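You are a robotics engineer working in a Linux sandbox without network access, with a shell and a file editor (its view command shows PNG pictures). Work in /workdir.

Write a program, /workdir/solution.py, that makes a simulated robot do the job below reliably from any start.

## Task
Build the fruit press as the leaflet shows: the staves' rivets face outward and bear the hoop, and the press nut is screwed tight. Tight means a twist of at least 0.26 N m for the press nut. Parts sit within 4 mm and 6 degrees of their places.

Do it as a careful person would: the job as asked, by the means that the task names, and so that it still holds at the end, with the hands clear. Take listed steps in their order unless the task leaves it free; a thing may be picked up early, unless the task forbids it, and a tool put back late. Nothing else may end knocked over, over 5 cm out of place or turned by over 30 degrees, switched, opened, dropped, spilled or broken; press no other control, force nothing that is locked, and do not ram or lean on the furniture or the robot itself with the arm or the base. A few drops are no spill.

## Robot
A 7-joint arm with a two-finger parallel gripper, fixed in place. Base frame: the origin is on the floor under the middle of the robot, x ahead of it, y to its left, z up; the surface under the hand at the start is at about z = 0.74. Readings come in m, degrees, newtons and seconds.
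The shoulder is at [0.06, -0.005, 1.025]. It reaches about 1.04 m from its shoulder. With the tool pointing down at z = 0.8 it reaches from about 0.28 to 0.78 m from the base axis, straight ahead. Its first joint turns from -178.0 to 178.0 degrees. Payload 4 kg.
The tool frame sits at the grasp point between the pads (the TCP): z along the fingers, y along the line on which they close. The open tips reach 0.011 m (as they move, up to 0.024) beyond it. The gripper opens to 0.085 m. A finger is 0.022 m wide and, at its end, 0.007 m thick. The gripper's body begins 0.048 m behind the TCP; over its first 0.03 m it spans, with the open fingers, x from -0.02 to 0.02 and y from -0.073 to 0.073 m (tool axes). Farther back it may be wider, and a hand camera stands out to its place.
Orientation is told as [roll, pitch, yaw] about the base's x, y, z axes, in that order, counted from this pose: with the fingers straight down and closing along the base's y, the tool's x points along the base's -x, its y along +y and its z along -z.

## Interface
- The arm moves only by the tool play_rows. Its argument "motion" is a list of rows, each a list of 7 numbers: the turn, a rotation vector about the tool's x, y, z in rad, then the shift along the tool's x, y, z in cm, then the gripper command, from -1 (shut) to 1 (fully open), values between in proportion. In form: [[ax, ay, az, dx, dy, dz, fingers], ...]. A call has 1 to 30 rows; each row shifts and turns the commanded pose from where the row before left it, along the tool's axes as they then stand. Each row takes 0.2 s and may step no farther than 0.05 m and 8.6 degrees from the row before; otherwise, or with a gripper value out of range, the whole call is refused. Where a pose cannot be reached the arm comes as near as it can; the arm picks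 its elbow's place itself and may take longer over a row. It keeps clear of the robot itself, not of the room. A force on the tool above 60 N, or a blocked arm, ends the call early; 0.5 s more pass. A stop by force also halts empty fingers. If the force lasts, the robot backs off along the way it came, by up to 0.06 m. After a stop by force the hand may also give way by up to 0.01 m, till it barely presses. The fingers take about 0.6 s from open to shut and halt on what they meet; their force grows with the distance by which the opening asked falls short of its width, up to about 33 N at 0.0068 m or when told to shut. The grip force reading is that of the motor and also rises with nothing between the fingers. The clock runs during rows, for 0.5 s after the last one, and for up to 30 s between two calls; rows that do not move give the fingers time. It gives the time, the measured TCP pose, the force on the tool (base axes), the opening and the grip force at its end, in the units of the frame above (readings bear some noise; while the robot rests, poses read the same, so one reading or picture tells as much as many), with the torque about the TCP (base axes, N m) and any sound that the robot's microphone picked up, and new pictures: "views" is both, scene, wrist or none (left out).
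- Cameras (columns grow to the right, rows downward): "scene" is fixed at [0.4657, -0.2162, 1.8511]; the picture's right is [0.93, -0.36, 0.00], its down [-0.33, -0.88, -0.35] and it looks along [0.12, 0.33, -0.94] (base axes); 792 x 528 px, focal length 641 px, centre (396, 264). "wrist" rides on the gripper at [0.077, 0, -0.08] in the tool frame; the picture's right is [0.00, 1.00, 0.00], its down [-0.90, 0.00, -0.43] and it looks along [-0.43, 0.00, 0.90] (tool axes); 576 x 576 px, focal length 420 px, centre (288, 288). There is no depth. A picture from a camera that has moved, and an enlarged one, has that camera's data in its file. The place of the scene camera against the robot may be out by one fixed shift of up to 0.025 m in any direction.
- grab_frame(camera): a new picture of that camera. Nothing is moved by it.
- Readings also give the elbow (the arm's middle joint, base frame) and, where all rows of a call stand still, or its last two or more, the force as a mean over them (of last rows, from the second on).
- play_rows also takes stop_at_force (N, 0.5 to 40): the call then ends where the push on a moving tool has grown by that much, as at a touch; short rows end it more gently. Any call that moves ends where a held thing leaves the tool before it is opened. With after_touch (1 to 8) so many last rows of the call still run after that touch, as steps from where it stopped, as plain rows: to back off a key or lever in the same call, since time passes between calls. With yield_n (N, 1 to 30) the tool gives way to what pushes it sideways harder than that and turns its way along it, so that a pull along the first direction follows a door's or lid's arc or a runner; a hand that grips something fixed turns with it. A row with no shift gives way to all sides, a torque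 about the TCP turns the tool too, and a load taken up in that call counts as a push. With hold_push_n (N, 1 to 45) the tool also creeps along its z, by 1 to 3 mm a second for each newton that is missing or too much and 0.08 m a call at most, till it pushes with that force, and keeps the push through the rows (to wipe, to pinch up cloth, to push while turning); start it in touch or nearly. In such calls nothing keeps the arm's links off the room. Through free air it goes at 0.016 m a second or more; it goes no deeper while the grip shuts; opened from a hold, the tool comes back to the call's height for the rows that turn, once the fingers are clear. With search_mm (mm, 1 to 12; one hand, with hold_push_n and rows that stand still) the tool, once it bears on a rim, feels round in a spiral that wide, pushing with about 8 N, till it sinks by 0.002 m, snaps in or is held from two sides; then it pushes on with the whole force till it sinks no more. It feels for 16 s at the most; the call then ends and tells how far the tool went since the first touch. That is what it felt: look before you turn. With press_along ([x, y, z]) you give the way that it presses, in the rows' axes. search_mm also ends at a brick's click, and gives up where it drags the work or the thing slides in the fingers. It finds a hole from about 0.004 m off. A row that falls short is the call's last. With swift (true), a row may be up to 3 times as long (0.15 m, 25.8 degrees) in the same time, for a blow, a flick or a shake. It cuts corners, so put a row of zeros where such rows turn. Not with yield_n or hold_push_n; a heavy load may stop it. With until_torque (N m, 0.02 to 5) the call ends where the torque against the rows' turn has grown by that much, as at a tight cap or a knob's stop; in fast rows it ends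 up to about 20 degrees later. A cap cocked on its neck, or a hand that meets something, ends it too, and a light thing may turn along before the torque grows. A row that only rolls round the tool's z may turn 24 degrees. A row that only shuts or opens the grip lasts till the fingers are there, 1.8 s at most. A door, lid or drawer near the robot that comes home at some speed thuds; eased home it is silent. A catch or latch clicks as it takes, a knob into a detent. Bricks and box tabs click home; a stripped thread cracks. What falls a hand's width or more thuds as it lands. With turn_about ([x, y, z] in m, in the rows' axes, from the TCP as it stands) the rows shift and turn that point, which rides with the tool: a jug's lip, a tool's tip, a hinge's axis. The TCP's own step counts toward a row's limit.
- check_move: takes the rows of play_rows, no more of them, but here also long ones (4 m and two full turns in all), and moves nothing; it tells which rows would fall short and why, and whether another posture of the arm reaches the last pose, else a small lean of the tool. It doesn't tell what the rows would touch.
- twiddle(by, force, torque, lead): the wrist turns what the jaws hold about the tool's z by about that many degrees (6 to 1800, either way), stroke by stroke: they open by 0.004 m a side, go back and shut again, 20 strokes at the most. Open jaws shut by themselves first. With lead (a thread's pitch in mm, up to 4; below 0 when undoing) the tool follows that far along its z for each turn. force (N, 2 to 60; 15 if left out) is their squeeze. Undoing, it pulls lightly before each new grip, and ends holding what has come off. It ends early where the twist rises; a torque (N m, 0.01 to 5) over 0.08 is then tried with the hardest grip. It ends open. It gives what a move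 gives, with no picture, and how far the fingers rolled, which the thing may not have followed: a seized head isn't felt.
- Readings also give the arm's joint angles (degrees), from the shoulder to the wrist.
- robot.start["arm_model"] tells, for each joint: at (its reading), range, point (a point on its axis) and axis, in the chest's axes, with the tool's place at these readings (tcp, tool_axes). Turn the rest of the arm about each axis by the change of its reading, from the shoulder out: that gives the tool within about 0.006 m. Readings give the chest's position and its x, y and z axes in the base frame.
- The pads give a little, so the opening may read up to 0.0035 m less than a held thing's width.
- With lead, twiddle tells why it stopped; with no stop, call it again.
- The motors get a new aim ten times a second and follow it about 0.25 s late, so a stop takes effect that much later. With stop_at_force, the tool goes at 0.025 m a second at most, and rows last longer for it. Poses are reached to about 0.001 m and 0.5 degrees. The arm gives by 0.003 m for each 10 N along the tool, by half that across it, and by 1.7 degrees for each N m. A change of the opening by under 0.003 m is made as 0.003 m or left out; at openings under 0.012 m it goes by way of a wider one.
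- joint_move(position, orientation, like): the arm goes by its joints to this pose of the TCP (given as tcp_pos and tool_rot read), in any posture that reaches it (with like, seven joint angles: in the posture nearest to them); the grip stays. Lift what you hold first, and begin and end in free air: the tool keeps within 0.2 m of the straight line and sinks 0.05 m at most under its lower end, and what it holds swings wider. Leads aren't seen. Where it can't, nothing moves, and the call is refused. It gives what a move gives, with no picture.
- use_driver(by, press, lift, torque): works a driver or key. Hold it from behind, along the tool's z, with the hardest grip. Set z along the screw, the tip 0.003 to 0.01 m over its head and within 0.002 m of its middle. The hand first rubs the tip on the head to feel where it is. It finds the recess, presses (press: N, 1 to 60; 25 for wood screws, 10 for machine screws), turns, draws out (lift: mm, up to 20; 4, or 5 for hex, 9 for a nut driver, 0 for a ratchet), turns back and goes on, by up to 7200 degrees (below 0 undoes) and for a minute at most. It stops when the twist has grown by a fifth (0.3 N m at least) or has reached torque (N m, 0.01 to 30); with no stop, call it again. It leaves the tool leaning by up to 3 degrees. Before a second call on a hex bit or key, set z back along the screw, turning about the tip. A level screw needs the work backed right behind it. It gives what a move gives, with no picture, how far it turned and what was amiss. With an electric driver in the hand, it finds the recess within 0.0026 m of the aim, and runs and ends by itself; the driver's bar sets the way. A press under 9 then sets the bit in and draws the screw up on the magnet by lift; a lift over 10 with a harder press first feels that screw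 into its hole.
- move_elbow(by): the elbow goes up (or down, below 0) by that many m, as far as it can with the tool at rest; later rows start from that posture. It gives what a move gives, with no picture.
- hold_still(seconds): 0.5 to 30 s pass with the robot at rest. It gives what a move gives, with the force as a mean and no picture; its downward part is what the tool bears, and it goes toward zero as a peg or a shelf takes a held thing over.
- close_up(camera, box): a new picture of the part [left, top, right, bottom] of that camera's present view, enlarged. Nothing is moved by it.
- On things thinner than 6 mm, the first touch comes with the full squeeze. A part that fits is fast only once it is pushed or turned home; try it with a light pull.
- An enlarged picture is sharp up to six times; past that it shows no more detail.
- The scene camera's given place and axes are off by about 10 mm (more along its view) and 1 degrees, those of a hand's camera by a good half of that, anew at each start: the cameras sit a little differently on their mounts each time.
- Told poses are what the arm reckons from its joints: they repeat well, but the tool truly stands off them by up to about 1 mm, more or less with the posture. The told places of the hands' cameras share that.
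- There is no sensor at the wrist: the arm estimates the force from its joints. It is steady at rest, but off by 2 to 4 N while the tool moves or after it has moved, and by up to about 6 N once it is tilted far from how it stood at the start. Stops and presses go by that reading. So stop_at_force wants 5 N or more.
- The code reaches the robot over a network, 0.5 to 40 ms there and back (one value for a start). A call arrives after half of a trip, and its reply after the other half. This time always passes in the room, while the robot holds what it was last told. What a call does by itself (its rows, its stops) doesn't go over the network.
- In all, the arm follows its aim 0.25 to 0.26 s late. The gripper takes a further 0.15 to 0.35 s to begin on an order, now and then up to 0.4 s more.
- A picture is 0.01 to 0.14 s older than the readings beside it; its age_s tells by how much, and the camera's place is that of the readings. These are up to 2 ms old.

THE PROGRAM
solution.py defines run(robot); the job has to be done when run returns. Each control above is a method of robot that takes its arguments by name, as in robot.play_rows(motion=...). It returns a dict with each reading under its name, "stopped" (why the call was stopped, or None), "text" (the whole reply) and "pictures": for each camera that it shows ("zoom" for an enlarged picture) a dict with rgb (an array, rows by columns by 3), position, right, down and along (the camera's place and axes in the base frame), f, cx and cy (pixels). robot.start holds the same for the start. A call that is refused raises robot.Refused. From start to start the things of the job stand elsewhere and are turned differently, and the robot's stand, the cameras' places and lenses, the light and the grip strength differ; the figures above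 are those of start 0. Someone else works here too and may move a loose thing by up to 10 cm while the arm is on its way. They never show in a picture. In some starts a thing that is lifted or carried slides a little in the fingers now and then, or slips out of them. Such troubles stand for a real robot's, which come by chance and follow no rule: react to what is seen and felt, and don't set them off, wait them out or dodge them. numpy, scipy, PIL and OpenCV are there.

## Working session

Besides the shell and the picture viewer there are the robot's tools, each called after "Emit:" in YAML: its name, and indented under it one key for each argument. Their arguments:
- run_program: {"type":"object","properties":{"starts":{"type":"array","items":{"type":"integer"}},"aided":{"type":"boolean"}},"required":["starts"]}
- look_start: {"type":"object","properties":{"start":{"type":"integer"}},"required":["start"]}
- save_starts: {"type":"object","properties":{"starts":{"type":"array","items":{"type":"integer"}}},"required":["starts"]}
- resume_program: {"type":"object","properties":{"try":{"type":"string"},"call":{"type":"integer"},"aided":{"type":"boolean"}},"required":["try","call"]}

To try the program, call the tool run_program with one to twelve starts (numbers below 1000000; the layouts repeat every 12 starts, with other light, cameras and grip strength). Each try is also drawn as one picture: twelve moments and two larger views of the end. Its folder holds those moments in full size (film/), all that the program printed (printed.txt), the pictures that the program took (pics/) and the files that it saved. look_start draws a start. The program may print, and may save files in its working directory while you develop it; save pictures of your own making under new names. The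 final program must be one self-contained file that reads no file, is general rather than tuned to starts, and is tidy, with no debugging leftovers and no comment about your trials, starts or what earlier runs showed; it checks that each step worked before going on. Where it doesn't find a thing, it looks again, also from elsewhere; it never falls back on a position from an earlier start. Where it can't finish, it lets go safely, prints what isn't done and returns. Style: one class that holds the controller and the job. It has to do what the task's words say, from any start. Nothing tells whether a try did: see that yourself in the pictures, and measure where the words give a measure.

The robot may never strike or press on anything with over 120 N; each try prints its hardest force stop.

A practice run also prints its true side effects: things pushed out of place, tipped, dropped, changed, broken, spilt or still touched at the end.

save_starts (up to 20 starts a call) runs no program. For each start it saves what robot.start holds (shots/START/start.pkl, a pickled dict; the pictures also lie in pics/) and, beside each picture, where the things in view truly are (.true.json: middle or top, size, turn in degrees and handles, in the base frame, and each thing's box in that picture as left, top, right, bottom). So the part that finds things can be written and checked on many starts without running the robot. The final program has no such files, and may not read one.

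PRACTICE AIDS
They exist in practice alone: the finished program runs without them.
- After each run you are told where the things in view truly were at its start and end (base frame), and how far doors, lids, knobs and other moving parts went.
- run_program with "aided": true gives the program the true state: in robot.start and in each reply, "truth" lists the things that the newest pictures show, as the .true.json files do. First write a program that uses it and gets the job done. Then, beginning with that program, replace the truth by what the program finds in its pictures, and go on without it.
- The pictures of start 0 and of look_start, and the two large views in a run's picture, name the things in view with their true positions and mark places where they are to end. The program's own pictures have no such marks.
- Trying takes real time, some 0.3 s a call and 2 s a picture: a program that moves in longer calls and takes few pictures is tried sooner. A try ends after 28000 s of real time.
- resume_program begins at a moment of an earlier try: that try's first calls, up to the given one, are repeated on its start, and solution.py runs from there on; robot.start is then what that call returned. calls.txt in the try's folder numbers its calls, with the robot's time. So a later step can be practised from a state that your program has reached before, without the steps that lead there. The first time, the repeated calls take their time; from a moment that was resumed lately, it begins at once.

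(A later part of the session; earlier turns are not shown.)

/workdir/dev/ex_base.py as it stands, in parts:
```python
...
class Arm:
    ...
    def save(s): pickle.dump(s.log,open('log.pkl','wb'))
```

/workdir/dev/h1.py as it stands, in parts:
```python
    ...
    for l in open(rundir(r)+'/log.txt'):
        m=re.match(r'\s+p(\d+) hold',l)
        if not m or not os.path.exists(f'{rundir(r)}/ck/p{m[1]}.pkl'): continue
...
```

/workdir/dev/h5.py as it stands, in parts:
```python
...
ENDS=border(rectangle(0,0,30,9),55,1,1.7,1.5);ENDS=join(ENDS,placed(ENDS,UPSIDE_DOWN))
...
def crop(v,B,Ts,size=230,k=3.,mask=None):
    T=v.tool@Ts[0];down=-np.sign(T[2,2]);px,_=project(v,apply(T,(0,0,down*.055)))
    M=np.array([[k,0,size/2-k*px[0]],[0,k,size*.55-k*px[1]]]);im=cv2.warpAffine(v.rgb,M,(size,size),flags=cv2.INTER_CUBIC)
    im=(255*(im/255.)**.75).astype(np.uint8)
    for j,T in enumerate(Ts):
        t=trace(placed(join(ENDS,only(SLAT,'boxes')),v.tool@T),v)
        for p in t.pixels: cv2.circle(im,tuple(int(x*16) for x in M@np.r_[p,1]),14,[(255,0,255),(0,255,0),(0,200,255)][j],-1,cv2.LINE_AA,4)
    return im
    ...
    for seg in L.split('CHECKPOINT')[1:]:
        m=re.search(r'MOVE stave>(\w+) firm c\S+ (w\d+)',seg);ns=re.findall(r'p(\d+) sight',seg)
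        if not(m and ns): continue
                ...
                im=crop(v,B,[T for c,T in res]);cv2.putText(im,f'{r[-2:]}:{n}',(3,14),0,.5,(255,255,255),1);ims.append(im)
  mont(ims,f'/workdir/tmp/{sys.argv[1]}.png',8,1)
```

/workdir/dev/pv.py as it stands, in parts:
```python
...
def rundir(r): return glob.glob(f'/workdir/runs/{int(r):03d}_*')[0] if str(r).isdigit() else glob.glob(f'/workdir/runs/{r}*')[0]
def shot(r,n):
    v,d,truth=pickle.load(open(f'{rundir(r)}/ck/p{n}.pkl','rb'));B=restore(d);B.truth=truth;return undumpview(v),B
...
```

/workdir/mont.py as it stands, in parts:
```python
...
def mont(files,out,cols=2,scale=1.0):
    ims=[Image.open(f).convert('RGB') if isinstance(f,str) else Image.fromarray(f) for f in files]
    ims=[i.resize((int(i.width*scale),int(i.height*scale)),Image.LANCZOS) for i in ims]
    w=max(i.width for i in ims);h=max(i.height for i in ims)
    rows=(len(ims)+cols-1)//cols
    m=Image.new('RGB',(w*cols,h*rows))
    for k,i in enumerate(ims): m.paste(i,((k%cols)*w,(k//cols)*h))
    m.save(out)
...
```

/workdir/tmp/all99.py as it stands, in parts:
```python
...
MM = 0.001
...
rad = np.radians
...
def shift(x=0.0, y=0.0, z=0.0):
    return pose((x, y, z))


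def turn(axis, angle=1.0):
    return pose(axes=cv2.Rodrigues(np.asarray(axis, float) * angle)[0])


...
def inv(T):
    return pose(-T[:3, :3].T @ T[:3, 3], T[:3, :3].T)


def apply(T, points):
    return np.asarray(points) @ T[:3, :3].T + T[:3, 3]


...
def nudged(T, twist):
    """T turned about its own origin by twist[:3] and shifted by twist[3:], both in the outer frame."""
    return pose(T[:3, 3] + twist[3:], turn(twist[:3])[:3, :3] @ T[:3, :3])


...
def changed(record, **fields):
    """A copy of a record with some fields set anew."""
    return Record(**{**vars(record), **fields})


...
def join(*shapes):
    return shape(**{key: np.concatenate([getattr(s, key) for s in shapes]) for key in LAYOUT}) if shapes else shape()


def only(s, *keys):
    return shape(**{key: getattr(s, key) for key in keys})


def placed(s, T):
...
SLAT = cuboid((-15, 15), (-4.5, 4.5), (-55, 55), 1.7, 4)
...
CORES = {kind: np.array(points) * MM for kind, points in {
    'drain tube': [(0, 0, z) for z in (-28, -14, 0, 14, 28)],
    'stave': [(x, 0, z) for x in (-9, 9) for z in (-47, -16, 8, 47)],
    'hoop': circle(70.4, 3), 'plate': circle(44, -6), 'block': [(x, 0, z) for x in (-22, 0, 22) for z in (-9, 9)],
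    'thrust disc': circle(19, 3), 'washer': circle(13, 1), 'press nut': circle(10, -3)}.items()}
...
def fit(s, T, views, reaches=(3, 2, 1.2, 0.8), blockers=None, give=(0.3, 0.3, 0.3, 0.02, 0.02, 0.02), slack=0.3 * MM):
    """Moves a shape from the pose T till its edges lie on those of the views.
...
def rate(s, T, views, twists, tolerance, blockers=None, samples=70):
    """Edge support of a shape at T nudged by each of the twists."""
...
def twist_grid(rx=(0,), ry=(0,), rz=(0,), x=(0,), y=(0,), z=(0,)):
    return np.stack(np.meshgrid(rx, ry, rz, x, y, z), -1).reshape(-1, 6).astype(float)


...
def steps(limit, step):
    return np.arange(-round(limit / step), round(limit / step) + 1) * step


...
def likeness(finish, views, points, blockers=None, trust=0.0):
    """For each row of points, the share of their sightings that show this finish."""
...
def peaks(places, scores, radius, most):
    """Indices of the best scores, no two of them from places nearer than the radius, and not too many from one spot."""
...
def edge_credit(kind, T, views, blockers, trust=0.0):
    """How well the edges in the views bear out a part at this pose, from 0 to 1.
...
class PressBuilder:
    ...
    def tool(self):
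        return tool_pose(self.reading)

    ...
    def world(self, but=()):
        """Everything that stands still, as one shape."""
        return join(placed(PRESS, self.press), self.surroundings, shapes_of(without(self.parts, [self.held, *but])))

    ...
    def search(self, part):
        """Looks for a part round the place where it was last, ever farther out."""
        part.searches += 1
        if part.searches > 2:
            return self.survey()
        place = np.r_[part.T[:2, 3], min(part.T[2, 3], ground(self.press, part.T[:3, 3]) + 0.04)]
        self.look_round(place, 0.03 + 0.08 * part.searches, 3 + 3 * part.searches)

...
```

```bash
cd /workdir; cat dev/ed.py dev/res.sh dev/sum.sh dev/seg.sh dev/t2.py; cat dev/harness.py; ls runs; du -sh runs; df -h . | tail -1
```

```text
def sub(f,a,b):
    f='/workdir/'+(f if '/' in f else [g for g in __import__('glob').glob('src/*.py',root_dir='/workdir') if g[4:].startswith(f)][0])
    t=open(f).read();assert t.count(a)==1,(f,t.count(a),a);open(f,'w').write(t.replace(a,b))
def cut(f,a,b,new):
    f='/workdir/'+(f if '/' in f else [g for g in __import__('glob').glob('src/*.py',root_dir='/workdir') if g[4:].startswith(f)][0])
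    t=open(f).read();assert t.count(a)==1,(f,t.count(a),a);i=t.index(a);j=t.index(b,i+1) if b else len(t);open(f,'w').write(t[:i]+new+t[j:])
# res.sh RUN CALL [STEPS] [python to run first] : build a dev solution that resumes from a checkpoint
cd /workdir; d=$(ls -d runs/$1*); 
cat > tmp/t_res.py <<EOT
MOST_STEPS=${3:-110}
def run(robot):
    B=begin(robot,'/workdir/$d/ck/$2.pkl')
    $4
    B.build();B.checkpoint('end')
EOT
python3 dev/build.py 99 dev/harness.py tmp/t_res.py; echo $d
grep -E 'REVIEW|MOVE|TROUBLE|SEARCH|INSPECT|REFUGE|NOMOVE|stock|end|Traceback' /workdir/runs/$1/log.txt | cut -c1-${2:-170} | uniq -c | sed 's/^ *1 //' 
# seg.sh RUN FROM TO : log between two call numbers
awk -v a=$2 -v b=$3 '{ if (match($0,/^ *[#p]([0-9]+)/)) {s=substr($0,RSTART,RLENGTH); gsub(/[^0-9]/,"",s); n=s+0} if ($1=="CHECKPOINT") n=$2; if (n>=a && n<=b) print }' /workdir/runs/$1/log.txt | cut -c1-${4:-150}
def run(robot):
    B=begin(robot);B.build();B.checkpoint('end')
import fcntl,ctypes,resource,time,pickle,traceback,os
def lean(v): return np.arccos(np.clip(v[2],-1,1))
def dumpview(v): return dict(rgb=v.rgb,f=v.f,centre=v.centre,eye=v.eye,tool=getattr(v,'tool',None),hand=vars(v.hand),grey=v.grey)
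def undumpview(v):
    w=make_view(dict(rgb=v['rgb'],f=v['f'],cx=v['centre'][0]+.5,cy=v['centre'][1]+.5),v['eye'],Record(**v['hand']),v['grey']);w.tool=v['tool'];return w
class Spy:
    def __init__(s,robot,n=0): s.robot=robot;s.start=robot.start;s.Refused=robot.Refused;s.n=n;s.pics=0;s.truth=[]
    def __getattr__(s,name):
        def f(**k):
            t0=time.time();r=getattr(s.robot,name)(**k);s.n+=1;SPENT[name]=SPENT.get(name,0)+time.time()-t0
            if r.get('truth'): s.truth=r['truth']
            if r.get('pictures'): s.pics+=1
            if name=='hold_still' and abs(r['moment'][2])>.4: LOG('   hold Mz',r['moment'][2])
            if name=='play_rows':
                LOG(f"   #{s.n} r{len(k['motion'])} {' '.join(f'{a[:6]}={b}' for a,b in k.items() if a!='motion')} t{r['clock']} F{r['wrist_force']} Mz{r['moment'][2]} w{r['width']*1000:.1f} z{r['tcp_pos'][2]} {(r['stopped'] or '')[:70]} {r.get('sound') or ''}")
            return r
        return f
def LOG(*a):
    with open('log.txt','a') as f: print(*a,file=f)
def mm(v): return np.round(np.asarray(v)*1000,1).tolist()
def dtw(A,B):
    t=twist_between(A,B);return f'{np.round(np.degrees(t[:3]),1).tolist()} {mm(t[3:])}'
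class Dev(PressBuilder):
    def light_state(s):
        d={k:v for k,v in vars(s).items() if k not in('robot','views','reading')}
        d['reading']={k:v for k,v in s.reading.items() if k not in('pictures','truth')}
        d['parts']=[Record(**{**vars(p),'views':[],'is_held':p is s.held}) for p in s.parts];d['missing']=[Record(**{**vars(p),'views':[]}) for p in s.missing];d['held']=None
        d['surroundings']=shape(cloud=s.surroundings.cloud.astype(np.float32))
        return d
    def checkpoint(s,tag=''):
        d=s.light_state();os.makedirs('ck',exist_ok=True)
        for p,q in zip(s.parts,d['parts']):
            for v in p.views[:6]:
                if not hasattr(v,'file'):
                    v.file=os.path.abspath(f'ck/v{s.robot.n}_{id(v)}.pkl');pickle.dump(dumpview(v),open(v.file,'wb'))
                q.views.append(v.file)
        d['n']=s.robot.n;pickle.dump(d,open(f'ck/{s.robot.n}.pkl','wb'));LOG(f'CHECKPOINT {s.robot.n} {tag} clock {s.reading["clock"]} real {time.time()-T0:.0f} cpu {time.process_time():.0f} rss {resource.getrusage(0).ru_maxrss//1024} { {k[:4]:round(v) for k,v in SPENT.items()} }')
    def snap(s,box=None):
        v=super().snap(box)
        if s.parts and KEEP:
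            os.makedirs('ck',exist_ok=True);d=s.light_state();d['surroundings']=shape();pickle.dump((dumpview(v),d,s.robot.truth),open(f'ck/p{s.robot.n}.pkl','wb'))
        return v
    def confirm(s,part,view,*a):
        T=part.T
        try: super().confirm(part,view,*a)
        finally: LOG(f'  p{s.robot.n} confirm {part.kind} credit {part.credit:.2f} {dtw(T,part.T)}',part.signs.round(1) if part.kind=='stave' else '')
    def measure_hold(s,view):
        T=s.held.in_hand;super().measure_hold(view);LOG(f'  p{s.robot.n} hold credit {s.held.credit:.2f} {dtw(T,s.held.in_hand)}')
    def sight(s,site,view):
        T=super().sight(site,view);LOG(f'  p{s.robot.n} sight {mm(T[:3,3]-site.T[:3,3])}');return T
    def bring(s,T,height,step,force=None):
        h=super().bring(T,height,step,force);LOG(f'  bring {height*1000:.1f} -> {dtw(T,s.held.T)}');return h
    def take_stock(s,views,centre,reach,least):
        n=[p for p in s.parts];os.makedirs('ck',exist_ok=True)
        for v in views:
            v.file=os.path.abspath(f'ck/v{s.robot.n}_{id(v)}.pkl');pickle.dump(dumpview(v),open(v.file,'wb'))
        pickle.dump(([v.file for v in views],centre,reach,s.light_state()),open(f'ck/s{s.robot.n}.pkl','wb'))
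        with open('/tmp/stock.lock','w') as lock:
            fcntl.flock(lock,fcntl.LOCK_EX);super().take_stock(views,centre,reach,least);ctypes.CDLL('libc.so.6').malloc_trim(0)
        LOG(f'  stock s{s.robot.n} {len(views)} views; new',[(p.kind[:5],round(float(p.credit),2),np.round(1000*apply(inv(s.press),p.T[:3,3])).astype(int).tolist(),int(p.sure),int(p.fitted)) for p in s.parts if not any(p is q for q in n)],'lacking',{k:v for k,v in s.lacking().items() if v})
    def make(s,m):
        if m.way=='push': t=f"push {mm(m.slide@s.press[:3,:3])} l{np.degrees(lean(-(m.part.T@m.grasp)[:3,2])):.0f}"
        else:
            a,b=m.part.T@m.grasp,m.target.T@m.grasp
            t=f"{m.part.kind}>{m.target.name} {m.way} c{m.cost:.1f} w{m.width*1000:.0f} g{m.gap*1000:.0f} l{np.degrees(lean(-a[:3,2])):.0f}/{np.degrees(lean(-b[:3,2])):.0f} sure {m.part.sure} to {mm(apply(inv(s.press),m.target.T[:3,3]))}"
        s.checkpoint();LOG('MOVE',t,'from',mm(apply(inv(s.press),m.part.T[:3,3])))
        super().make(m)
    def advance(s):
        try: return super().advance()
        except Exception as e:
            LOG('TROUBLE',s.robot.n,repr(e))
            if not isinstance(e,(RuntimeError,s.robot.Refused)): LOG(traceback.format_exc())
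            raise
    def screw(s,n): s.checkpoint();LOG('SCREW',mm(n.T[2,3]-s.press[2,3]));super().screw(n)
    def search(s,p): s.checkpoint();LOG('SEARCH',p.kind,p.searches,mm(apply(inv(s.press),p.T[:3,3])));super().search(p)
    def inspect(s,p): s.checkpoint();LOG('INSPECT',p.signs.round(1),mm(apply(inv(s.press),p.T[:3,3])));super().inspect(p)
    def review(s):
        s.checkpoint();P=[p for p in s.parts if p.fitted];super().review()
        LOG('REVIEW',[(p.kind[:2],round(float(p.credit),2),int(p.fitted),round(float(p.signs[0]-p.signs[1:].max()),1))+min([(round(1000*float(apart(p.T,T)[0]),1),round(float(np.degrees(min(apart(p.T,T@R)[1] for R in likenesses(p.kind,120)))),1)) for T in seats_of(p.kind,s.press)]) for p in P])
    def refuge(s): s.checkpoint();r=super().refuge();LOG('REFUGE',r.name,mm(apply(inv(s.press),r.T[:3,3])));return r
    def next_move(s,parts,*a):
        t=time.process_time();m=super().next_move(parts,*a)
        if not m: s.checkpoint();LOG('NOMOVE',[p.kind for p in parts],round(time.process_time()-t))
        return m
def restore(d,robot=None):
    B=Dev.__new__(Dev);B.__dict__.update(d);B.views=[];B.robot=robot;B.surroundings=shape(cloud=B.surroundings.cloud.astype(float))
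    cache={}
    for p in B.parts:
        for f in p.views:
            if f not in cache: cache[f]=undumpview(pickle.load(open(f,'rb')));cache[f].file=f
        p.views=[cache[f] for f in p.views]
        if p.is_held: B.held=p
    return B
def begin(robot,path=None):
    if path is None: return Dev(Spy(robot))
    d=pickle.load(open(path,'rb'));return restore(d,Spy(robot,d['n']))
SPENT={};T0=time.time();KEEP=True
002_start1
003_start0
004_start8
005_start9
006_start9
007_start0
008_start1
008_start10
008_start11
008_start2
008_start3
008_start4
008_start5
008_start6
008_start7
008_start8
008_start9
009_start11
010_start7
011_start7
012_start7
013_start7
014_start0
014_start1
014_start2
014_start3
014_start4
014_start7
015_start7
016_start7
017_start7
018_start7
019_start7
020_start7
021_start10
021_start2
021_start3
021_start7
022_start12
022_start13
022_start16
022_start18
022_start22
022_start23
023_start24
023_start25
023_start28
023_start30
023_start34
023_start35
024_start29
024_start32
024_start33
024_start36
024_start47
025_start37
025_start38
025_start39
025_start41
025_start42
025_start43
026_start40
026_start44
026_start45
026_start46
026_start48
026_start59
027_start44
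5.1G	runs
/dev/vda        252G  6.9G   75G   9% /
```

```bash
cd /workdir; d=$(ls -d runs/026_start44*); grep -n -i -B3 -A3 "short" $d/log.txt | cut -c1-260 | head -120
```

```text
30-   #80 r29  t138.1 F[-0.3, 0.0, -0.3] Mz-0.23 w39.6 z1.0255  
31-   #81 r28  t138.9 F[-0.2, 0.0, -0.2] Mz-0.23 w39.6 z1.0255  
32-   #82 r28  t139.7 F[-0.2, 0.0, -0.3] Mz-0.22 w39.6 z1.0255  
33:TROUBLE 82 RuntimeError('the arm falls short of a pose')
34-CHECKPOINT 82  clock 139.7 real 238 cpu 58 rss 586 {'play': 64, 'hold': 16, 'grab': 18, 'clos': 4}
35-MOVE drain tube>press firm c1.7 w26 g7 l30/30 sure True to [-0.0, 0.0, 20.5] from [-457.7, 118.6, -26.4]
36-   #83 r29  t142.6 F[-0.2, 0.1, -0.1] Mz-0.23 w39.6 z1.0255  
37-   #84 r29  t143.4 F[-0.2, 0.0, -0.4] Mz-0.22 w39.6 z1.0255  
38-   #85 r29  t144.2 F[-0.2, 0.1, -0.3] Mz-0.22 w39.6 z1.0255  
39:TROUBLE 85 RuntimeError('the arm falls short of a pose')
40-CHECKPOINT 85  clock 144.2 real 244 cpu 60 rss 586 {'play': 67, 'hold': 16, 'grab': 18, 'clos': 4}
41-MOVE drain tube>press firm c1.7 w26 g7 l30/30 sure True to [-0.0, 0.0, 20.5] from [-457.7, 118.6, -26.4]
42-   #86 r30  t147.3 F[-0.1, 0.1, -0.2] Mz-0.23 w39.6 z1.0255  
43-   #87 r30  t148.2 F[-0.3, -0.1, -0.3] Mz-0.22 w39.6 z1.0255  
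44-   #88 r30  t149.0 F[-0.2, -0.1, -0.2] Mz-0.22 w39.6 z1.0255  
45:TROUBLE 88 RuntimeError('the arm falls short of a pose')
46-CHECKPOINT 88  clock 149.0 real 250 cpu 63 rss 586 {'play': 70, 'hold': 16, 'grab': 18, 'clos': 4}
47-MOVE drain tube>press firm c1.7 w26 g7 l30/30 sure True to [-0.0, 0.0, 20.5] from [-457.7, 118.6, -26.4]
48-   #89 r14  t152.1 F[-0.2, 0.0, -0.2] Mz-0.23 w39.6 z1.0255  
49-   #90 r14  t152.9 F[-0.1, -0.1, -0.2] Mz-0.22 w39.6 z1.0255  
50-   #91 r14  t153.7 F[-0.2, 0.0, -0.3] Mz-0.23 w39.6 z1.0255  
51:TROUBLE 91 RuntimeError('the arm falls short of a pose')
52-CHECKPOINT 91  clock 153.7 real 255 cpu 65 rss 586 {'play': 73, 'hold': 16, 'grab': 18, 'clos': 4}
53-MOVE drain tube>press firm c1.7 w26 g7 l30/30 sure True to [-0.0, 0.0, 20.5] from [-457.7, 118.6, -26.4]
54-   #92 r14  t156.7 F[-0.4, 0.0, -0.4] Mz-0.23 w39.6 z1.0255  
55-   #93 r14  t157.5 F[-0.2, -0.1, -0.4] Mz-0.22 w39.6 z1.0255  
56-   #94 r14  t158.3 F[-0.2, 0.0, -0.4] Mz-0.23 w39.6 z1.0255  
57:TROUBLE 94 RuntimeError('the arm falls short of a pose')
58-CHECKPOINT 94  clock 158.3 real 261 cpu 68 rss 586 {'play': 76, 'hold': 16, 'grab': 18, 'clos': 4}
59-MOVE drain tube>press firm c1.7 w26 g7 l30/30 sure True to [-0.0, 0.0, 20.5] from [-457.7, 118.6, -26.4]
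60-   #95 r14  t161.4 F[-0.2, 0.0, -0.3] Mz-0.23 w39.6 z1.0255  
61-   #96 r14  t162.2 F[-0.2, 0.1, -0.3] Mz-0.23 w39.6 z1.0255  
62-   #97 r14  t163.0 F[-0.3, 0.1, 0.0] Mz-0.24 w39.6 z1.0255  
63:TROUBLE 97 RuntimeError('the arm falls short of a pose')
64-CHECKPOINT 97  clock 163.0 real 267 cpu 70 rss 586 {'play': 79, 'hold': 16, 'grab': 18, 'clos': 4}
65-MOVE drain tube>press firm c1.7 w26 g7 l30/30 sure True to [-0.0, 0.0, 20.5] from [-457.7, 118.6, -26.4]
66-   #98 r30  t166.2 F[-0.4, 0.1, -0.2] Mz-0.25 w39.6 z1.0255  
67-   #99 r30  t167.0 F[-0.2, 0.0, -0.2] Mz-0.23 w39.6 z1.0255  
68-   #100 r30  t167.8 F[-0.2, 0.2, -0.2] Mz-0.24 w39.6 z1.0255  
69:TROUBLE 100 RuntimeError('the arm falls short of a pose')
70-CHECKPOINT 100  clock 167.8 real 273 cpu 73 rss 586 {'play': 82, 'hold': 16, 'grab': 18, 'clos': 4}
71-MOVE drain tube>press firm c1.9 w26 g7 l30/30 sure True to [-0.0, 0.0, 20.5] from [-457.7, 118.6, -26.4]
72-   #101 r30  t170.9 F[-0.3, 0.1, -0.3] Mz-0.23 w39.6 z1.0255  
73-   #102 r30  t171.7 F[-0.3, 0.0, -0.3] Mz-0.24 w39.6 z1.0255  
74-   #103 r30  t172.6 F[-0.3, 0.1, -0.3] Mz-0.24 w39.6 z1.0255  
75:TROUBLE 103 RuntimeError('the arm falls short of a pose')
76-CHECKPOINT 103  clock 172.6 real 279 cpu 76 rss 586 {'play': 86, 'hold': 16, 'grab': 18, 'clos': 4}
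77-MOVE drain tube>press firm c1.9 w26 g7 l30/30 sure True to [-0.0, 0.0, 20.5] from [-457.7, 118.6, -26.4]
78-   #104 r26  t175.7 F[-0.3, 0.2, -0.3] Mz-0.24 w39.6 z1.0255  
79-   #105 r26  t176.5 F[-0.3, 0.1, -0.4] Mz-0.25 w39.6 z1.0255  
80-   #106 r26  t177.3 F[-0.3, 0.3, -0.2] Mz-0.25 w39.6 z1.0255  
81:TROUBLE 106 RuntimeError('the arm falls short of a pose')
82-CHECKPOINT 106  clock 177.3 real 285 cpu 78 rss 586 {'play': 89, 'hold': 16, 'grab': 18, 'clos': 4}
83-MOVE drain tube>press firm c2.0 w26 g7 l30/30 sure True to [-0.0, 0.0, 20.5] from [-457.7, 118.6, -26.4]
84-   #107 r16  t183.7 F[-0.1, 0.1, 0.7] Mz-0.11 w39.6 z1.0017  
```

```bash
cd /workdir; sed -n 20,33p runs/026_start44/log.txt | cut -c1-220; sed -n 84,90p runs/026_start44/log.txt | cut -c1-200; echo; head -c 3500 runs/027_start44/printed.txt; echo; cat solution.py | tail -30
```

```text
   #60 r17  t80.0 F[1.3, 1.1, 1.5] Mz0.0 w85.2 z1.0399  
   #63 r4  t82.4 F[-0.1, 0.7, 1.6] Mz-0.03 w85.2 z1.0399  
   #66 r7  t85.4 F[0.0, 1.7, 1.3] Mz-0.27 w85.2 z1.0393  
   #69 r13  t90.4 F[-0.7, 0.7, 1.1] Mz-0.29 w85.2 z0.9902  
   #72 r30  t98.0 F[-0.2, 2.6, 0.7] Mz-0.09 w85.2 z1.0368  
   #73 r4  t100.1 F[0.4, 2.5, -0.9] Mz-0.04 w85.2 z1.0408  
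   #76 r19  t105.5 F[0.6, 1.4, -0.3] Mz-0.3 w85.2 z1.0158  
  stock s79 22 views; new [('block', 0.73, [27, -181, -44], 1, 0), ('plate', 0.7, [190, -80, -42], 1, 0), ('thrus', 0.67, [510, -82, -63], 1, 0), ('block', 0.67, [-202, -180, -43], 1, 0), ('washe', 0.66, [378, -75, -49],
CHECKPOINT 79  clock 106.6 real 219 cpu 55 rss 586 {'play': 47, 'hold': 16, 'grab': 18, 'clos': 4}
MOVE drain tube>press firm c1.7 w26 g7 l30/30 sure True to [-0.0, 0.0, 20.5] from [-457.7, 118.6, -26.4]
   #80 r29  t138.1 F[-0.3, 0.0, -0.3] Mz-0.23 w39.6 z1.0255  
   #81 r28  t138.9 F[-0.2, 0.0, -0.2] Mz-0.23 w39.6 z1.0255  
   #82 r28  t139.7 F[-0.2, 0.0, -0.3] Mz-0.22 w39.6 z1.0255  
TROUBLE 82 RuntimeError('the arm falls short of a pose')
   #107 r16  t183.7 F[-0.1, 0.1, 0.7] Mz-0.11 w39.6 z1.0017  
   #108 r8  t188.2 F[0.2, 1.6, 1.5] Mz-0.3 w39.6 z0.8898  
  p110 confirm drain tube credit 0.76 [0.1, -0.1, -0.0] [0.7, -0.2, 0.3] 
   #111 r3  t190.4 F[-1.7, 0.9, 1.0] Mz-0.46 w39.6 z0.855  
   #112 r5 stop_a=8 t191.9 F[-0.8, -0.4, 2.2] Mz-0.14 w39.6 z0.8354  
   #113 r5 stop_a=6 t193.5 F[-0.6, 1.1, 1.4] Mz-0.31 w39.6 z0.8289  
   #114 r1  t194.6 F[-0.1, 0.4, 1.2] Mz-0.28 w26.1 z0.8292  

[60.5, 16.4, -2.6, 87.4, 0.8, 76.1, 116.9]
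would fall short: row 19, 20, 21, 22, 23, 24, 25, 26, 27, 28, 29, 30 (row 19: the arm would meet the robot's body; short by 0.018 m and 4.0 degrees; another posture of the arm reaches the last pose)
0 0.85 ['r0.26:104body', 'r0.3:ok', 'r0.35:ok', 'r0.4:148body', 'r0.5:140body', 'r0.6:128body']
0 1.0 ['r0.26:100body', 'r0.3:116body', 'r0.35:ok', 'r0.4:ok', 'r0.5:136body', 'r0.6:124body']
0 1.15 ['r0.26:84body', 'r0.3:84body', 'r0.35:104body', 'r0.4:144body', 'r0.5:128body', 'r0.6:80other']
0 1.3 ['r0.26:0other', 'r0.3:0other', 'r0.35:0other', 'r0.4:0other', 'r0.5:0other', 'r0.6:0other']
35 0.85 ['r0.26:20other', 'r0.3:20other', 'r0.35:20other', 'r0.4:20other', 'r0.5:ok', 'r0.6:144body']
35 1.0 ['r0.26:20other', 'r0.3:88body', 'r0.35:84body', 'r0.4:92body', 'r0.5:ok', 'r0.6:144body']
35 1.15 ['r0.26:88body', 'r0.3:88body', 'r0.35:84body', 'r0.4:92body', 'r0.5:ok', 'r0.6:144body']
35 1.3 ['r0.26:44body', 'r0.3:56body', 'r0.35:68body', 'r0.4:76body', 'r0.5:88body', 'r0.6:128body']

        if self.held:
            self.let_go()
        undone = [f'{kind} not in place' for kind in self.unfinished()] + ['press nut not tight'] * (not self.tight)
        print('Not done: ' + ', '.join(undone) if undone else 'The press is built and its nut is tight.')


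def run(robot):
    PressBuilder(robot).build()

import re
def run(robot):
    arm=arm_of(robot.start);now=tool_pose(robot.start);out=[]
    print(robot.start['joint angles'])
    def tp(r,az,z,tilt): return turn(Z,rad(az))@pose((r,0,z))@turn(Y,rad(-tilt))@turn(Z,np.pi)@pose(axes=DOWN)
    first=True
    for tilt in (0,35):
      for z in (0.85,1.0,1.15,1.3):
        row=[]
        for r in (0.26,0.3,0.35,0.4,0.5,0.6):
            azs=list(range(40,150,4))
            poses=[tp(0.45,20,z,tilt),tp(r,20,z,tilt)]+[tp(r,a,z,tilt) for a in azs]
            try: t=robot.check_move(motion=rows_for(now,poses,1.0))['text']
            except Exception as e: t='REF '+str(e)
            if first: print(t);first=False
            m=re.search(r'row (\d+)',t)
            why='body' if 'body' in t else 'other'
            row.append(f"r{r}:"+((f"{([0,20]+azs)[int(m[1])-1]}{why}") if m else 'ok'))
            out.append(t[:300])
        print(tilt,z,row)
    open('texts.txt','w').write('\n---\n'.join(out))
```

```bash
cd /workdir; ls -d runs/*/ck; cd dev; cat pv.py; cat pr.py; python3 pr.py 025 026; sed -n 230,391p ../src/36_parts.py
```

```text
runs/020_start7/ck
runs/026_start40/ck
runs/026_start44/ck
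runs/026_start45/ck
runs/026_start46/ck
runs/026_start48/ck
runs/026_start59/ck
from lib import *
load('99');exec(open('/workdir/dev/harness.py').read());LOG=lambda *a:None
import glob
def rundir(r): return glob.glob(f'/workdir/runs/{int(r):03d}_*')[0] if str(r).isdigit() else glob.glob(f'/workdir/runs/{r}*')[0]
def shot(r,n):
    v,d,truth=pickle.load(open(f'{rundir(r)}/ck/p{n}.pkl','rb'));B=restore(d);B.truth=truth;return undumpview(v),B
def overlay(v,shapes,k=1.0,blockers=None):
    im=cv2.resize(v.rgb,None,fx=k,fy=k,interpolation=cv2.INTER_CUBIC)
    for j,s in enumerate(shapes):
        if not len(s.wire):continue
        t=trace(s,v,blockers)
        for p in t.pixels: cv2.circle(im,tuple(int((x+.5)*k*16-8) for x in p),14,[(0,255,0),(0,128,255),(255,0,255),(255,255,0)][j%4],-1,cv2.LINE_AA,4)
    return im
if __name__=='__main__':
    ims=[]
    for n in sys.argv[2:]:
        v,B=shot(sys.argv[1],n)
        H=placed(SHAPES[B.held.kind],v.tool@B.held.in_hand) if B.held else shape()
        im=overlay(v,[join(*[placed(SHAPES[p.kind],p.T) for p in B.parts if p is not B.held]),placed(PRESS,B.press),H],1.0,join(B.world(),H));cv2.putText(im,n,(5,20),0,.7,(255,255,255),2);ims.append(im)
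    mont(ims,'/workdir/tmp/pv.png',min(3,len(ims)))
import sys,glob,re,collections
C=collections.defaultdict(collections.Counter)
for d in sorted(sum((glob.glob(f'/workdir/runs/{r}_start*') for r in sys.argv[1:]),[])):
    try: L=open(d+'/log.txt').read()
    except: continue
    for seg in L.split('CHECKPOINT')[1:]:
        m=re.search(r'MOVE (.*?)>(\w+) firm c\S+ (w\d+)',seg)
        n=re.findall(r'p(\d+) sight',seg)
        if m and n:
            C[m[1],m[2],m[3]][len(n)]+=1
            if len(n)>1: print(d.split('/')[-1],m[1],m[2],m[3],','.join(n))
for k in sorted(C): print(k,dict(sorted(C[k].items())))
025_start39 drain tube press w26 94,100,106,112
025_start39 stave press w30 142,148
025_start39 stave press w30 200,206
025_start39 stave press w30 303,309
025_start39 stave press w9 562,568
025_start39 stave press w30 845,851
025_start39 stave press w9 935,941
025_start41 stave press w30 660,666,672,678
025_start43 stave press w30 199,205
025_start43 stave rack w30 396,402,408
026_start45 stave rack w30 195,201
026_start45 stave rack w30 336,342,348,354
026_start45 stave rack w30 391,397
026_start45 stave rack w30 489,495
026_start45 stave rack w30 934,940,946
026_start46 stave press w30 147,153
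026_start46 stave press w9 517,523
026_start46 stave press w9 636,642,648,654,660,666,672,678,684,690,696,702
('block', 'press', 'w22') {1: 1}
('block', 'press', 'w54') {1: 23}
('drain tube', 'press', 'w26') {1: 11, 4: 1}
('hoop', 'press', 'w12') {1: 12}
('plate', 'press', 'w32') {1: 12}
('press nut', 'press', 'w10') {1: 1}
('press nut', 'press', 'w32') {1: 11}
('stave', 'press', 'w30') {1: 51, 2: 6, 4: 1}
('stave', 'press', 'w9') {1: 59, 2: 3, 12: 1}
('stave', 'rack', 'w30') {1: 118, 2: 3, 3: 2, 4: 1}
('stave', 'rack', 'w9') {1: 17}
('thrust disc', 'press', 'w58') {1: 12}
('washer', 'press', 'w36') {1: 12}
            T = climb(body, T, near, blockers, tilt, 0.006)
        if kind in MARKS:
            spins = np.c_[np.outer(rad(np.arange(0, 180, 2.5)), T[:3, 2]), np.zeros((72, 3))]
            T, _ = best_of(MARKS[kind], T, near, spins, (2.5 if kind == 'press nut' else 1.2) * MM)
        if kind == 'press nut':
            T = climb(MARKS[kind], T, near, blockers, 0.2, 0.008) @ shift(z=NUT_BAR)
            rolls = [T @ turn(X, a) @ shift(z=-NUT_BAR) for a in np.arange(24) * np.pi / 12]
            guesses += sorted(rolls, key=lambda T: -rate(body, T, near, twist_grid(), 1.5 * MM)[0])[:3]
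        else:
            guesses.append(T)
    return guesses


def body_of(kind):
    """A part as far as it can be fitted without knowing which end of it is which."""
    return SLAT if kind == 'stave' else SHAPES[kind]


def edge_credit(kind, T, views, blockers, trust=0.0):
    """How well the edges in the views bear out a part at this pose, from 0 to 1.

    trust is the credit if none is in sight. Either end of a stave counts for much."""
    here = placed(only(body_of(kind), 'wire', 'rods', 'balls', 'boxes', 'drums'), T)
    pulls = [edge_pulls(here, view, 0.8 * MM, blockers) for view in views]
    points, _, misses, clear = (np.concatenate(column) for column in zip(*pulls))
    values = np.minimum(clear / 0.45, 1) * np.exp(-0.5 * (misses / (0.7 * MM)) ** 2)
    total = (values.sum() + 12 * trust) / (len(values) + 12)
    if kind == 'stave':
        along = (points - T[:3, 3]) @ T[:3, 2]
        ends = [(values[end].sum() + 5 * total) / (end.sum() + 6) for end in (along > 0.0535, along < -0.0535)]
        total = 0.5 * total + 0.3 * min(ends) + 0.2 * max(ends)
    return total


def credit(kind, T, views, blockers):
    """The same, if the colour is right too."""
    alike = likeness(FINISHES[kind], views, apply(T, CORES[kind])[None], blockers)[0]
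    return edge_credit(kind, T, views, blockers) * min(1.0, alike / 0.8)


def neighbours_of(T, views, blockers):
    """Other poses of a stave that share edges with this one: slid along its length, or across by one side."""
    ends = shape(wire=SLAT.wire[np.abs(SLAT.wire[:, 5]) < 0.5], boxes=SLAT.boxes)
    slides = np.c_[np.zeros((61, 3)), np.outer(steps(0.045, 0.0015), T[:3, 2])]
    slid, _ = best_of(ends, T, views, slides, 0.8 * MM, blockers)
    rolls = [slid @ shift(x) @ turn(Z, a) @ shift(-x) for x in (-0.015, 0.015) for a in rad([-14, 14])]
    return [slid, slid @ shift(y=0.007), slid @ shift(y=-0.007)] + rolls


def gap_between(kind, T, solids):
    """From a part to the nearest of the solids; below zero where they overlap."""
    points = apply(T, body_of(kind).cloud)
    far = np.linalg.norm(solids.boxes[:, :3] - T[:3, 3], axis=1) - np.linalg.norm(solids.boxes[:, 12:], axis=1)
    near = shape(boxes=solids.boxes[far < 0.11], drums=solids.drums)
    return distances(points, near).min()


# The ways round that a stave may be, for all that its outline tells.
FLIPS = [np.eye(4), turn(Z, np.pi), turn(X, np.pi), turn(Y, np.pi)]


def rivet_places(T, beyond=MM, along=0.0):
    return np.array([apply(T @ flip, RIVET + beyond * Y + along * Z) for flip in FLIPS])


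def read_rivet(stave, views, known):
    """Adds up what the views show for and against each way round of a stave, and turns its pose the likeliest way.

    A rivet is a dark grey spot between light flanks."""
    spots = np.array([rivet_places(stave.T, MM, along * MM) for along in (0, 9, -9, 13, -13)])
    solids, signs = join(only(known, 'boxes', 'drums'), placed(only(SLAT, 'boxes'), stave.T)), stave.signs.copy()
    for view in views:
        pixels, depth = project(view, spots)
        colours = sample(view.light, pixels) - view.grey
        (red, green, _), flanks = colours[0].T, np.maximum(colours[1:3], colours[3:]).min(0)
        dark = np.minimum((-0.5 - green) / 0.25, (0.2 - red + green) / 0.1)
        distinct = np.clip(np.minimum((flanks[:, 1] - green - 0.25) / 0.35, (flanks[:, 0] + 0.4) / 0.15), 0, 1)
        seen = in_sight(view, pixels[0]) & ~hidden(spots[0], view.eye[:3, 3], solids, -1.5 * MM)
        signs += seen * np.clip(0.3 / depth[0], 1, 1.5) * np.clip(dark, -1.5, distinct)
    gaps = distances(rivet_places(stave.T, 3 * MM), known)
    best = np.argmax(signs + 0.4 * (np.abs(gaps) < 1.5 * MM) - np.clip(-gaps / MM - 1.5, 0, 1.2) + [0.1, 0, 0, 0])
    stave.T, stave.signs = stave.T @ FLIPS[best], np.clip(signs[np.arange(4) ^ best], -5, 5)
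    stave.sure = signs[best] > max(2.5 + stave.signs[1:].max(), -0.5)


def candidate(kind, T, views, known, reaches=(2.5, 1.5, 1.0, 0.8)):
    """A part fitted to the views from the pose T."""
    near = showing(views, T[:3, 3]) or views
    T, _ = fit(body_of(kind), T, near, reaches, known)
    return Record(kind=kind, T=T, views=near, credit=credit(kind, T, near, known), signs=np.zeros(4),
                  sure=kind != 'stave', fitted=False, inspected=False, moves=0, setbacks=0, searches=0)


def guided(kind, T):
    """Whether a part at this pose in the press's frame is in a rack's slot or on the spindle or pegs."""
    guides = {'stave': RACK_SLOTS, 'block': [(0, 32), (0, -32)], 'hoop': np.zeros((0, 2))}.get(kind, [(0, 0)])
    foot = T[:2, 3] - T[:2, 2] * np.sign(T[2, 2]) * 0.047 * (kind == 'stave')
    return abs(T[2, 2]) > 0.98 and np.linalg.norm(np.array(guides) * MM - foot, axis=1).min(initial=1) < 6 * MM


def detect(views, press, known, wanted, centre, reach, hints=(), least_credit=0.38):
    """The parts that the views show within reach (along, across the board) of the centre.

    known: the shapes that are not looked for; wanted: at most how many of each kind;
    hints: parts as they were last known, which may have moved only a little."""
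    middle = apply(inv(press), centre)
    cells = apply(press, [(middle[0] + x, middle[1] + y, 0)
                          for x in steps(reach[0], 0.004) for y in steps(reach[1], 0.004)])
    lines = lines_in_space(views, press, known, 260) if wanted.get('stave') or wanted.get('block') else []
    options, found = [], []
    for hint in hints:
        near = showing(views, hint.T[:3, 3], 8)
        starts = [climb(body_of(hint.kind), shift(z=z) @ hint.T, near, known, 0.2, 0.008) for z in (-0.012, 0, 0.012)]
        options += [candidate(hint.kind, T, views, known) for T in [hint.T] + starts]
    for kind, count in wanted.items():
        if count and kind in ('stave', 'block'):
            guesses = box_guesses(kind, lines, views, press, 24 + 10 * count)
        else:
            guesses = round_guesses(kind, cells, views, press, known, 5) if count else []
        options += [candidate(kind, T, views, known) for T in guesses]

    def worth(o):
        place, gap = apply(inv(press), o.T[:3, 3]), gap_between(o.kind, o.T, known)
        if (np.abs(place - middle)[:2] > reach).any() or place[1] < TABLE_FRONT or len(o.views) < 2:
            return 0
        if gap < -2.8 * MM and not guided(o.kind, inv(press) @ o.T):
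            return 0
        if o.kind in ('stave', 'block') and distances(apply(o.T, CORES[o.kind]), known).mean() < -MM:
            return 0
        lacking = wanted[o.kind] > sum(p.kind == o.kind for p in found)
        return o.credit * lacking * np.interp(gap, (3 * MM, 12 * MM), (1, 0.65))

    while options:
        values = [worth(o) for o in options]
        best = options[int(np.argmax(values))]
        options = [o for o, value in zip(options, values) if value and o is not best]
        for _ in range(2 if best.kind == 'stave' else 0):
            rivals = [candidate('stave', T, views, known) for T in neighbours_of(best.T, best.views, known)]
            best = max([best] + rivals, key=worth)
        if worth(best) < least_credit:
            break
        found.append(best)
        known = join(known, placed(body_of(best.kind), best.T))
        for o in options:
            if apart(o.T, best.T)[0] < 0.13 and worth(o):
                o.credit = credit(o.kind, o.T, o.views, known)
    for part in found:
        if part.kind == 'stave':
            read_rivet(part, part.views, known)
    return found


def backdrop(views, press):
    """Walls round whatever large thing stands on the table behind the board, such as the leaflet."""
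    grid = np.meshgrid(steps(0.8, 0.01), 0.33 + steps(0.15, 0.01), [TABLE], indexing='ij')
    spots, square = apply(press, np.stack(grid, -1)[:, :, 0]), np.ones((3, 3), np.uint8)
    margin = {'borderType': cv2.BORDER_CONSTANT, 'borderValue': 0}
    bare = likeness('pale wood', views, spots.reshape(-1, 1, 3)).reshape(spots.shape[:2]) > 0.4
    taken = cv2.morphologyEx((~bare).astype(np.uint8), cv2.MORPH_CLOSE, square)
    taken = cv2.dilate(cv2.morphologyEx(taken, cv2.MORPH_OPEN, np.ones((11, 9), np.uint8), **margin), square)
    walls, roof = spots[taken > cv2.erode(taken, square, **margin)], spots[::2, ::2][taken[::2, ::2] > 0] + 0.3 * Z
    return shape(cloud=np.concatenate([walls + z * Z for z in np.arange(0.005, 0.31, 0.015)] + [roof]))
```

```bash
cd /workdir; cat > dev/h6.py <<'EOF'
from h5 import *
def hold2(B,views,ends=0):
    part, back, pivot = B.held, inv(views[-1].tool), shift(z=0.012)
    own = [changed(view, eye=B.mount, hand=placed(view.hand, inv(view.tool)),maps={}) for view in views]
    blockers = placed(only(B.world(), 'boxes', 'drums'), back)
    body=join(SLAT,ENDS) if ends else SLAT
    s, give = placed(body, inv(pivot) @ part.in_hand), (0.002, 0.012, 0.002, 0.0008, 0.0001, 0.0008)
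    def settled(start, trust):
        T = fit(s, start, own, (2, 1.2, 0.8, 0.6), blockers, give, 1e-6)[0] @ inv(pivot) @ part.in_hand
        core = apply(T, CORES[part.kind])[None]
        alike = likeness('wood', own, core, blockers, 1)[0] if part.kind == 'stave' else 1
        c=edge_credit(part.kind, T, own, blockers, trust) * min(1, 0.3 + 0.8 * alike)
        return c, T
    slides = twist_grid(ry=rad(steps(14, 2)), x=steps(0.015, 0.0015), z=steps(0.015, 0.0015))
    best = settled(pivot, 0.7)
    needed = best[0] + 0.06
    for start in [pivot @ turn(Y, angle) for angle in rad([0, -30, 30]) if needed < 0.82]:
        scores = rate(s, start, own, slides, 1.0 * MM, blockers)
        for i in peaks(slides * (0, 0.05, 0, 1, 0, 1), scores, 4 * MM, 6):
            credit_there, T = settled(nudged(start, slides[i]), 0.2)
            worth = credit_there - 5 * np.linalg.norm(slides[i, 3:])
            needed, best = (worth, (credit_there, T)) if worth > needed else (needed, best)
    return best
if __name__=='__main__':
  ims=[]
  for r in sys.argv[2:]:
    L=open(rundir(r)+'/log.txt').read()
    for seg in L.split('CHECKPOINT')[1:]:
        m=re.search(r'MOVE stave>(\w+) firm c\S+ (w\d+)',seg);ns=re.findall(r'p(\d+) sight',seg);hs=re.findall(r'p(\d+) hold',seg)
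        if not(m and ns): continue
        for k,n in enumerate(ns):
            v,B=shot(r,n);v0,_=shot(r,hs[k])
            res=[hold2(B,[v]),hold2(B,[v0,v]),hold2(B,[v0,v],1)]
            down=-np.sign((v.tool@res[0][1])[2,2]);feet=[apply(v.tool@T,(0,0,down*.055)) for c,T in res]
            d=[1000*np.linalg.norm((f-feet[0])[:2]) for f in feet[1:]]
            print(r[-2:],n,m[1],m[2],k+1,len(ns),np.round([c for c,T in res],2),np.round(d,1),flush=True)
            if max(d)>0.8 or len(ns)>k+1:
                im=crop(v,B,[T for c,T in res]);cv2.putText(im,f'{r[-2:]}:{n} {k+1}/{len(ns)}',(3,14),0,.5,(255,255,255),1);ims.append(im)
  mont(ims,f'/workdir/tmp/{sys.argv[1]}.png',8,1)
EOF
cd dev; (python3 h6.py h6a 026_start40 026_start44 026_start45 > ../tmp/h6a.txt 2>&1 &); time python3 h6.py h6b 026_start46 026_start48 026_start59 > ../tmp/h6b.txt 2>&1; sleep 5; awk '{gsub(/[\[\]]/," "); if ($5!=$6 || $10>0.6 || $11>0.6) print}' ../tmp/h6a.txt ../tmp/h6b.txt; wc -l ../tmp/h6?.txt
```

```text
40 1042 press w9 1 1  0.81 0.84 0.84   0.4 0.8 
44 547 press w9 1 1  0.77 0.79 0.88   0.6 1.4 
44 674 press w9 1 1  0.84 0.87 0.87   0.6 0.8 
45 195 rack w30 1 2  0.87 0.91 0.92   0.1 0.1 
45 336 rack w30 1 4  0.71 0.69 0.64   0.3 3.5 
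45 342 rack w30 2 4  0.75 0.71 0.71   2.8 2.9 
45 348 rack w30 3 4  0.8  0.81 0.81   0.2 0.2 
45 354 rack w30 4 4  0.81 0.74 0.74   1.6 1.7 
45 391 rack w30 1 2  0.86 0.89 0.89   0. 0. 
45 489 rack w30 1 2  0.91 0.94 0.94   0. 0. 
45 934 rack w30 1 3  0.91 0.95 0.95   0.1 0.1 
45 940 rack w30 2 3  0.91 0.94 0.94   0.1 0.1 
46 147 press w30 1 2  0.91 0.94 0.94   0.1 0.  
46 404 press w9 1 1  0.77 0.79 0.8    0.5 0.7 
46 517 press w9 1 2  0.83 0.8  0.8    0.1 0.1 
46 636 press w9 1 12  0.77 0.77 0.87   0.2 2.6 
46 642 press w9 2 12  0.84 0.87 0.87   0.3 0.4 
46 648 press w9 3 12  0.78 0.77 0.78   1.5 1.6 
46 654 press w9 4 12  0.69 0.74 0.74   0.5 0.6 
46 660 press w9 5 12  0.73 0.7  0.73   0.9 0.1 
46 666 press w9 6 12  0.67 0.69 0.71   0.4 2.1 
46 672 press w9 7 12  0.75 0.73 0.7    0.9 4.  
46 678 press w9 8 12  0.64 0.72 0.73   0.7 0.6 
46 684 press w9 9 12  0.48 0.61 0.61   1.5 1.6 
46 690 press w9 10 12  0.64 0.59 0.59   2.4 2.5 
46 696 press w9 11 12  0.55 0.63 0.64   1.5 1.6 
46 702 press w9 12 12  0.65 0.63 0.7    0.3 5.8 
46 952 press w9 1 1  0.73 0.85 0.86   1.7 2.  
48 509 press w9 1 1  0.79 0.9  0.91   1.  1.2 
48 605 press w9 1 1  0.81 0.81 0.87   0.2 0.8 
48 682 press w9 1 1  0.84 0.83 0.88   0.4 2.1 
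48 781 press w9 1 1  0.78 0.78 0.83   0.1 1.  
48 978 press w9 1 1  0.77 0.76 0.89   0.5 1.7 
59 601 press w9 1 1  0.83 0.87 0.88   0.8 1.  
  73 ../tmp/h6a.txt
  77 ../tmp/h6b.txt
 150 total
real	0m24.724s
user	0m23.862s
sys	0m0.976s
```

```bash
cd /workdir; python3 -c "
from PIL import Image
a=Image.open('tmp/h6a.png');b=Image.open('tmp/h6b.png');print(a.size,b.size)
c=Image.new('RGB',(max(a.size[0],b.size[0]),a.size[1]+b.size[1]));c.paste(a,(0,0));c.paste(b,(0,a.size[1]));c.save('tmp/m.png')"
```

```text
(1840, 460) (1840, 690)
```

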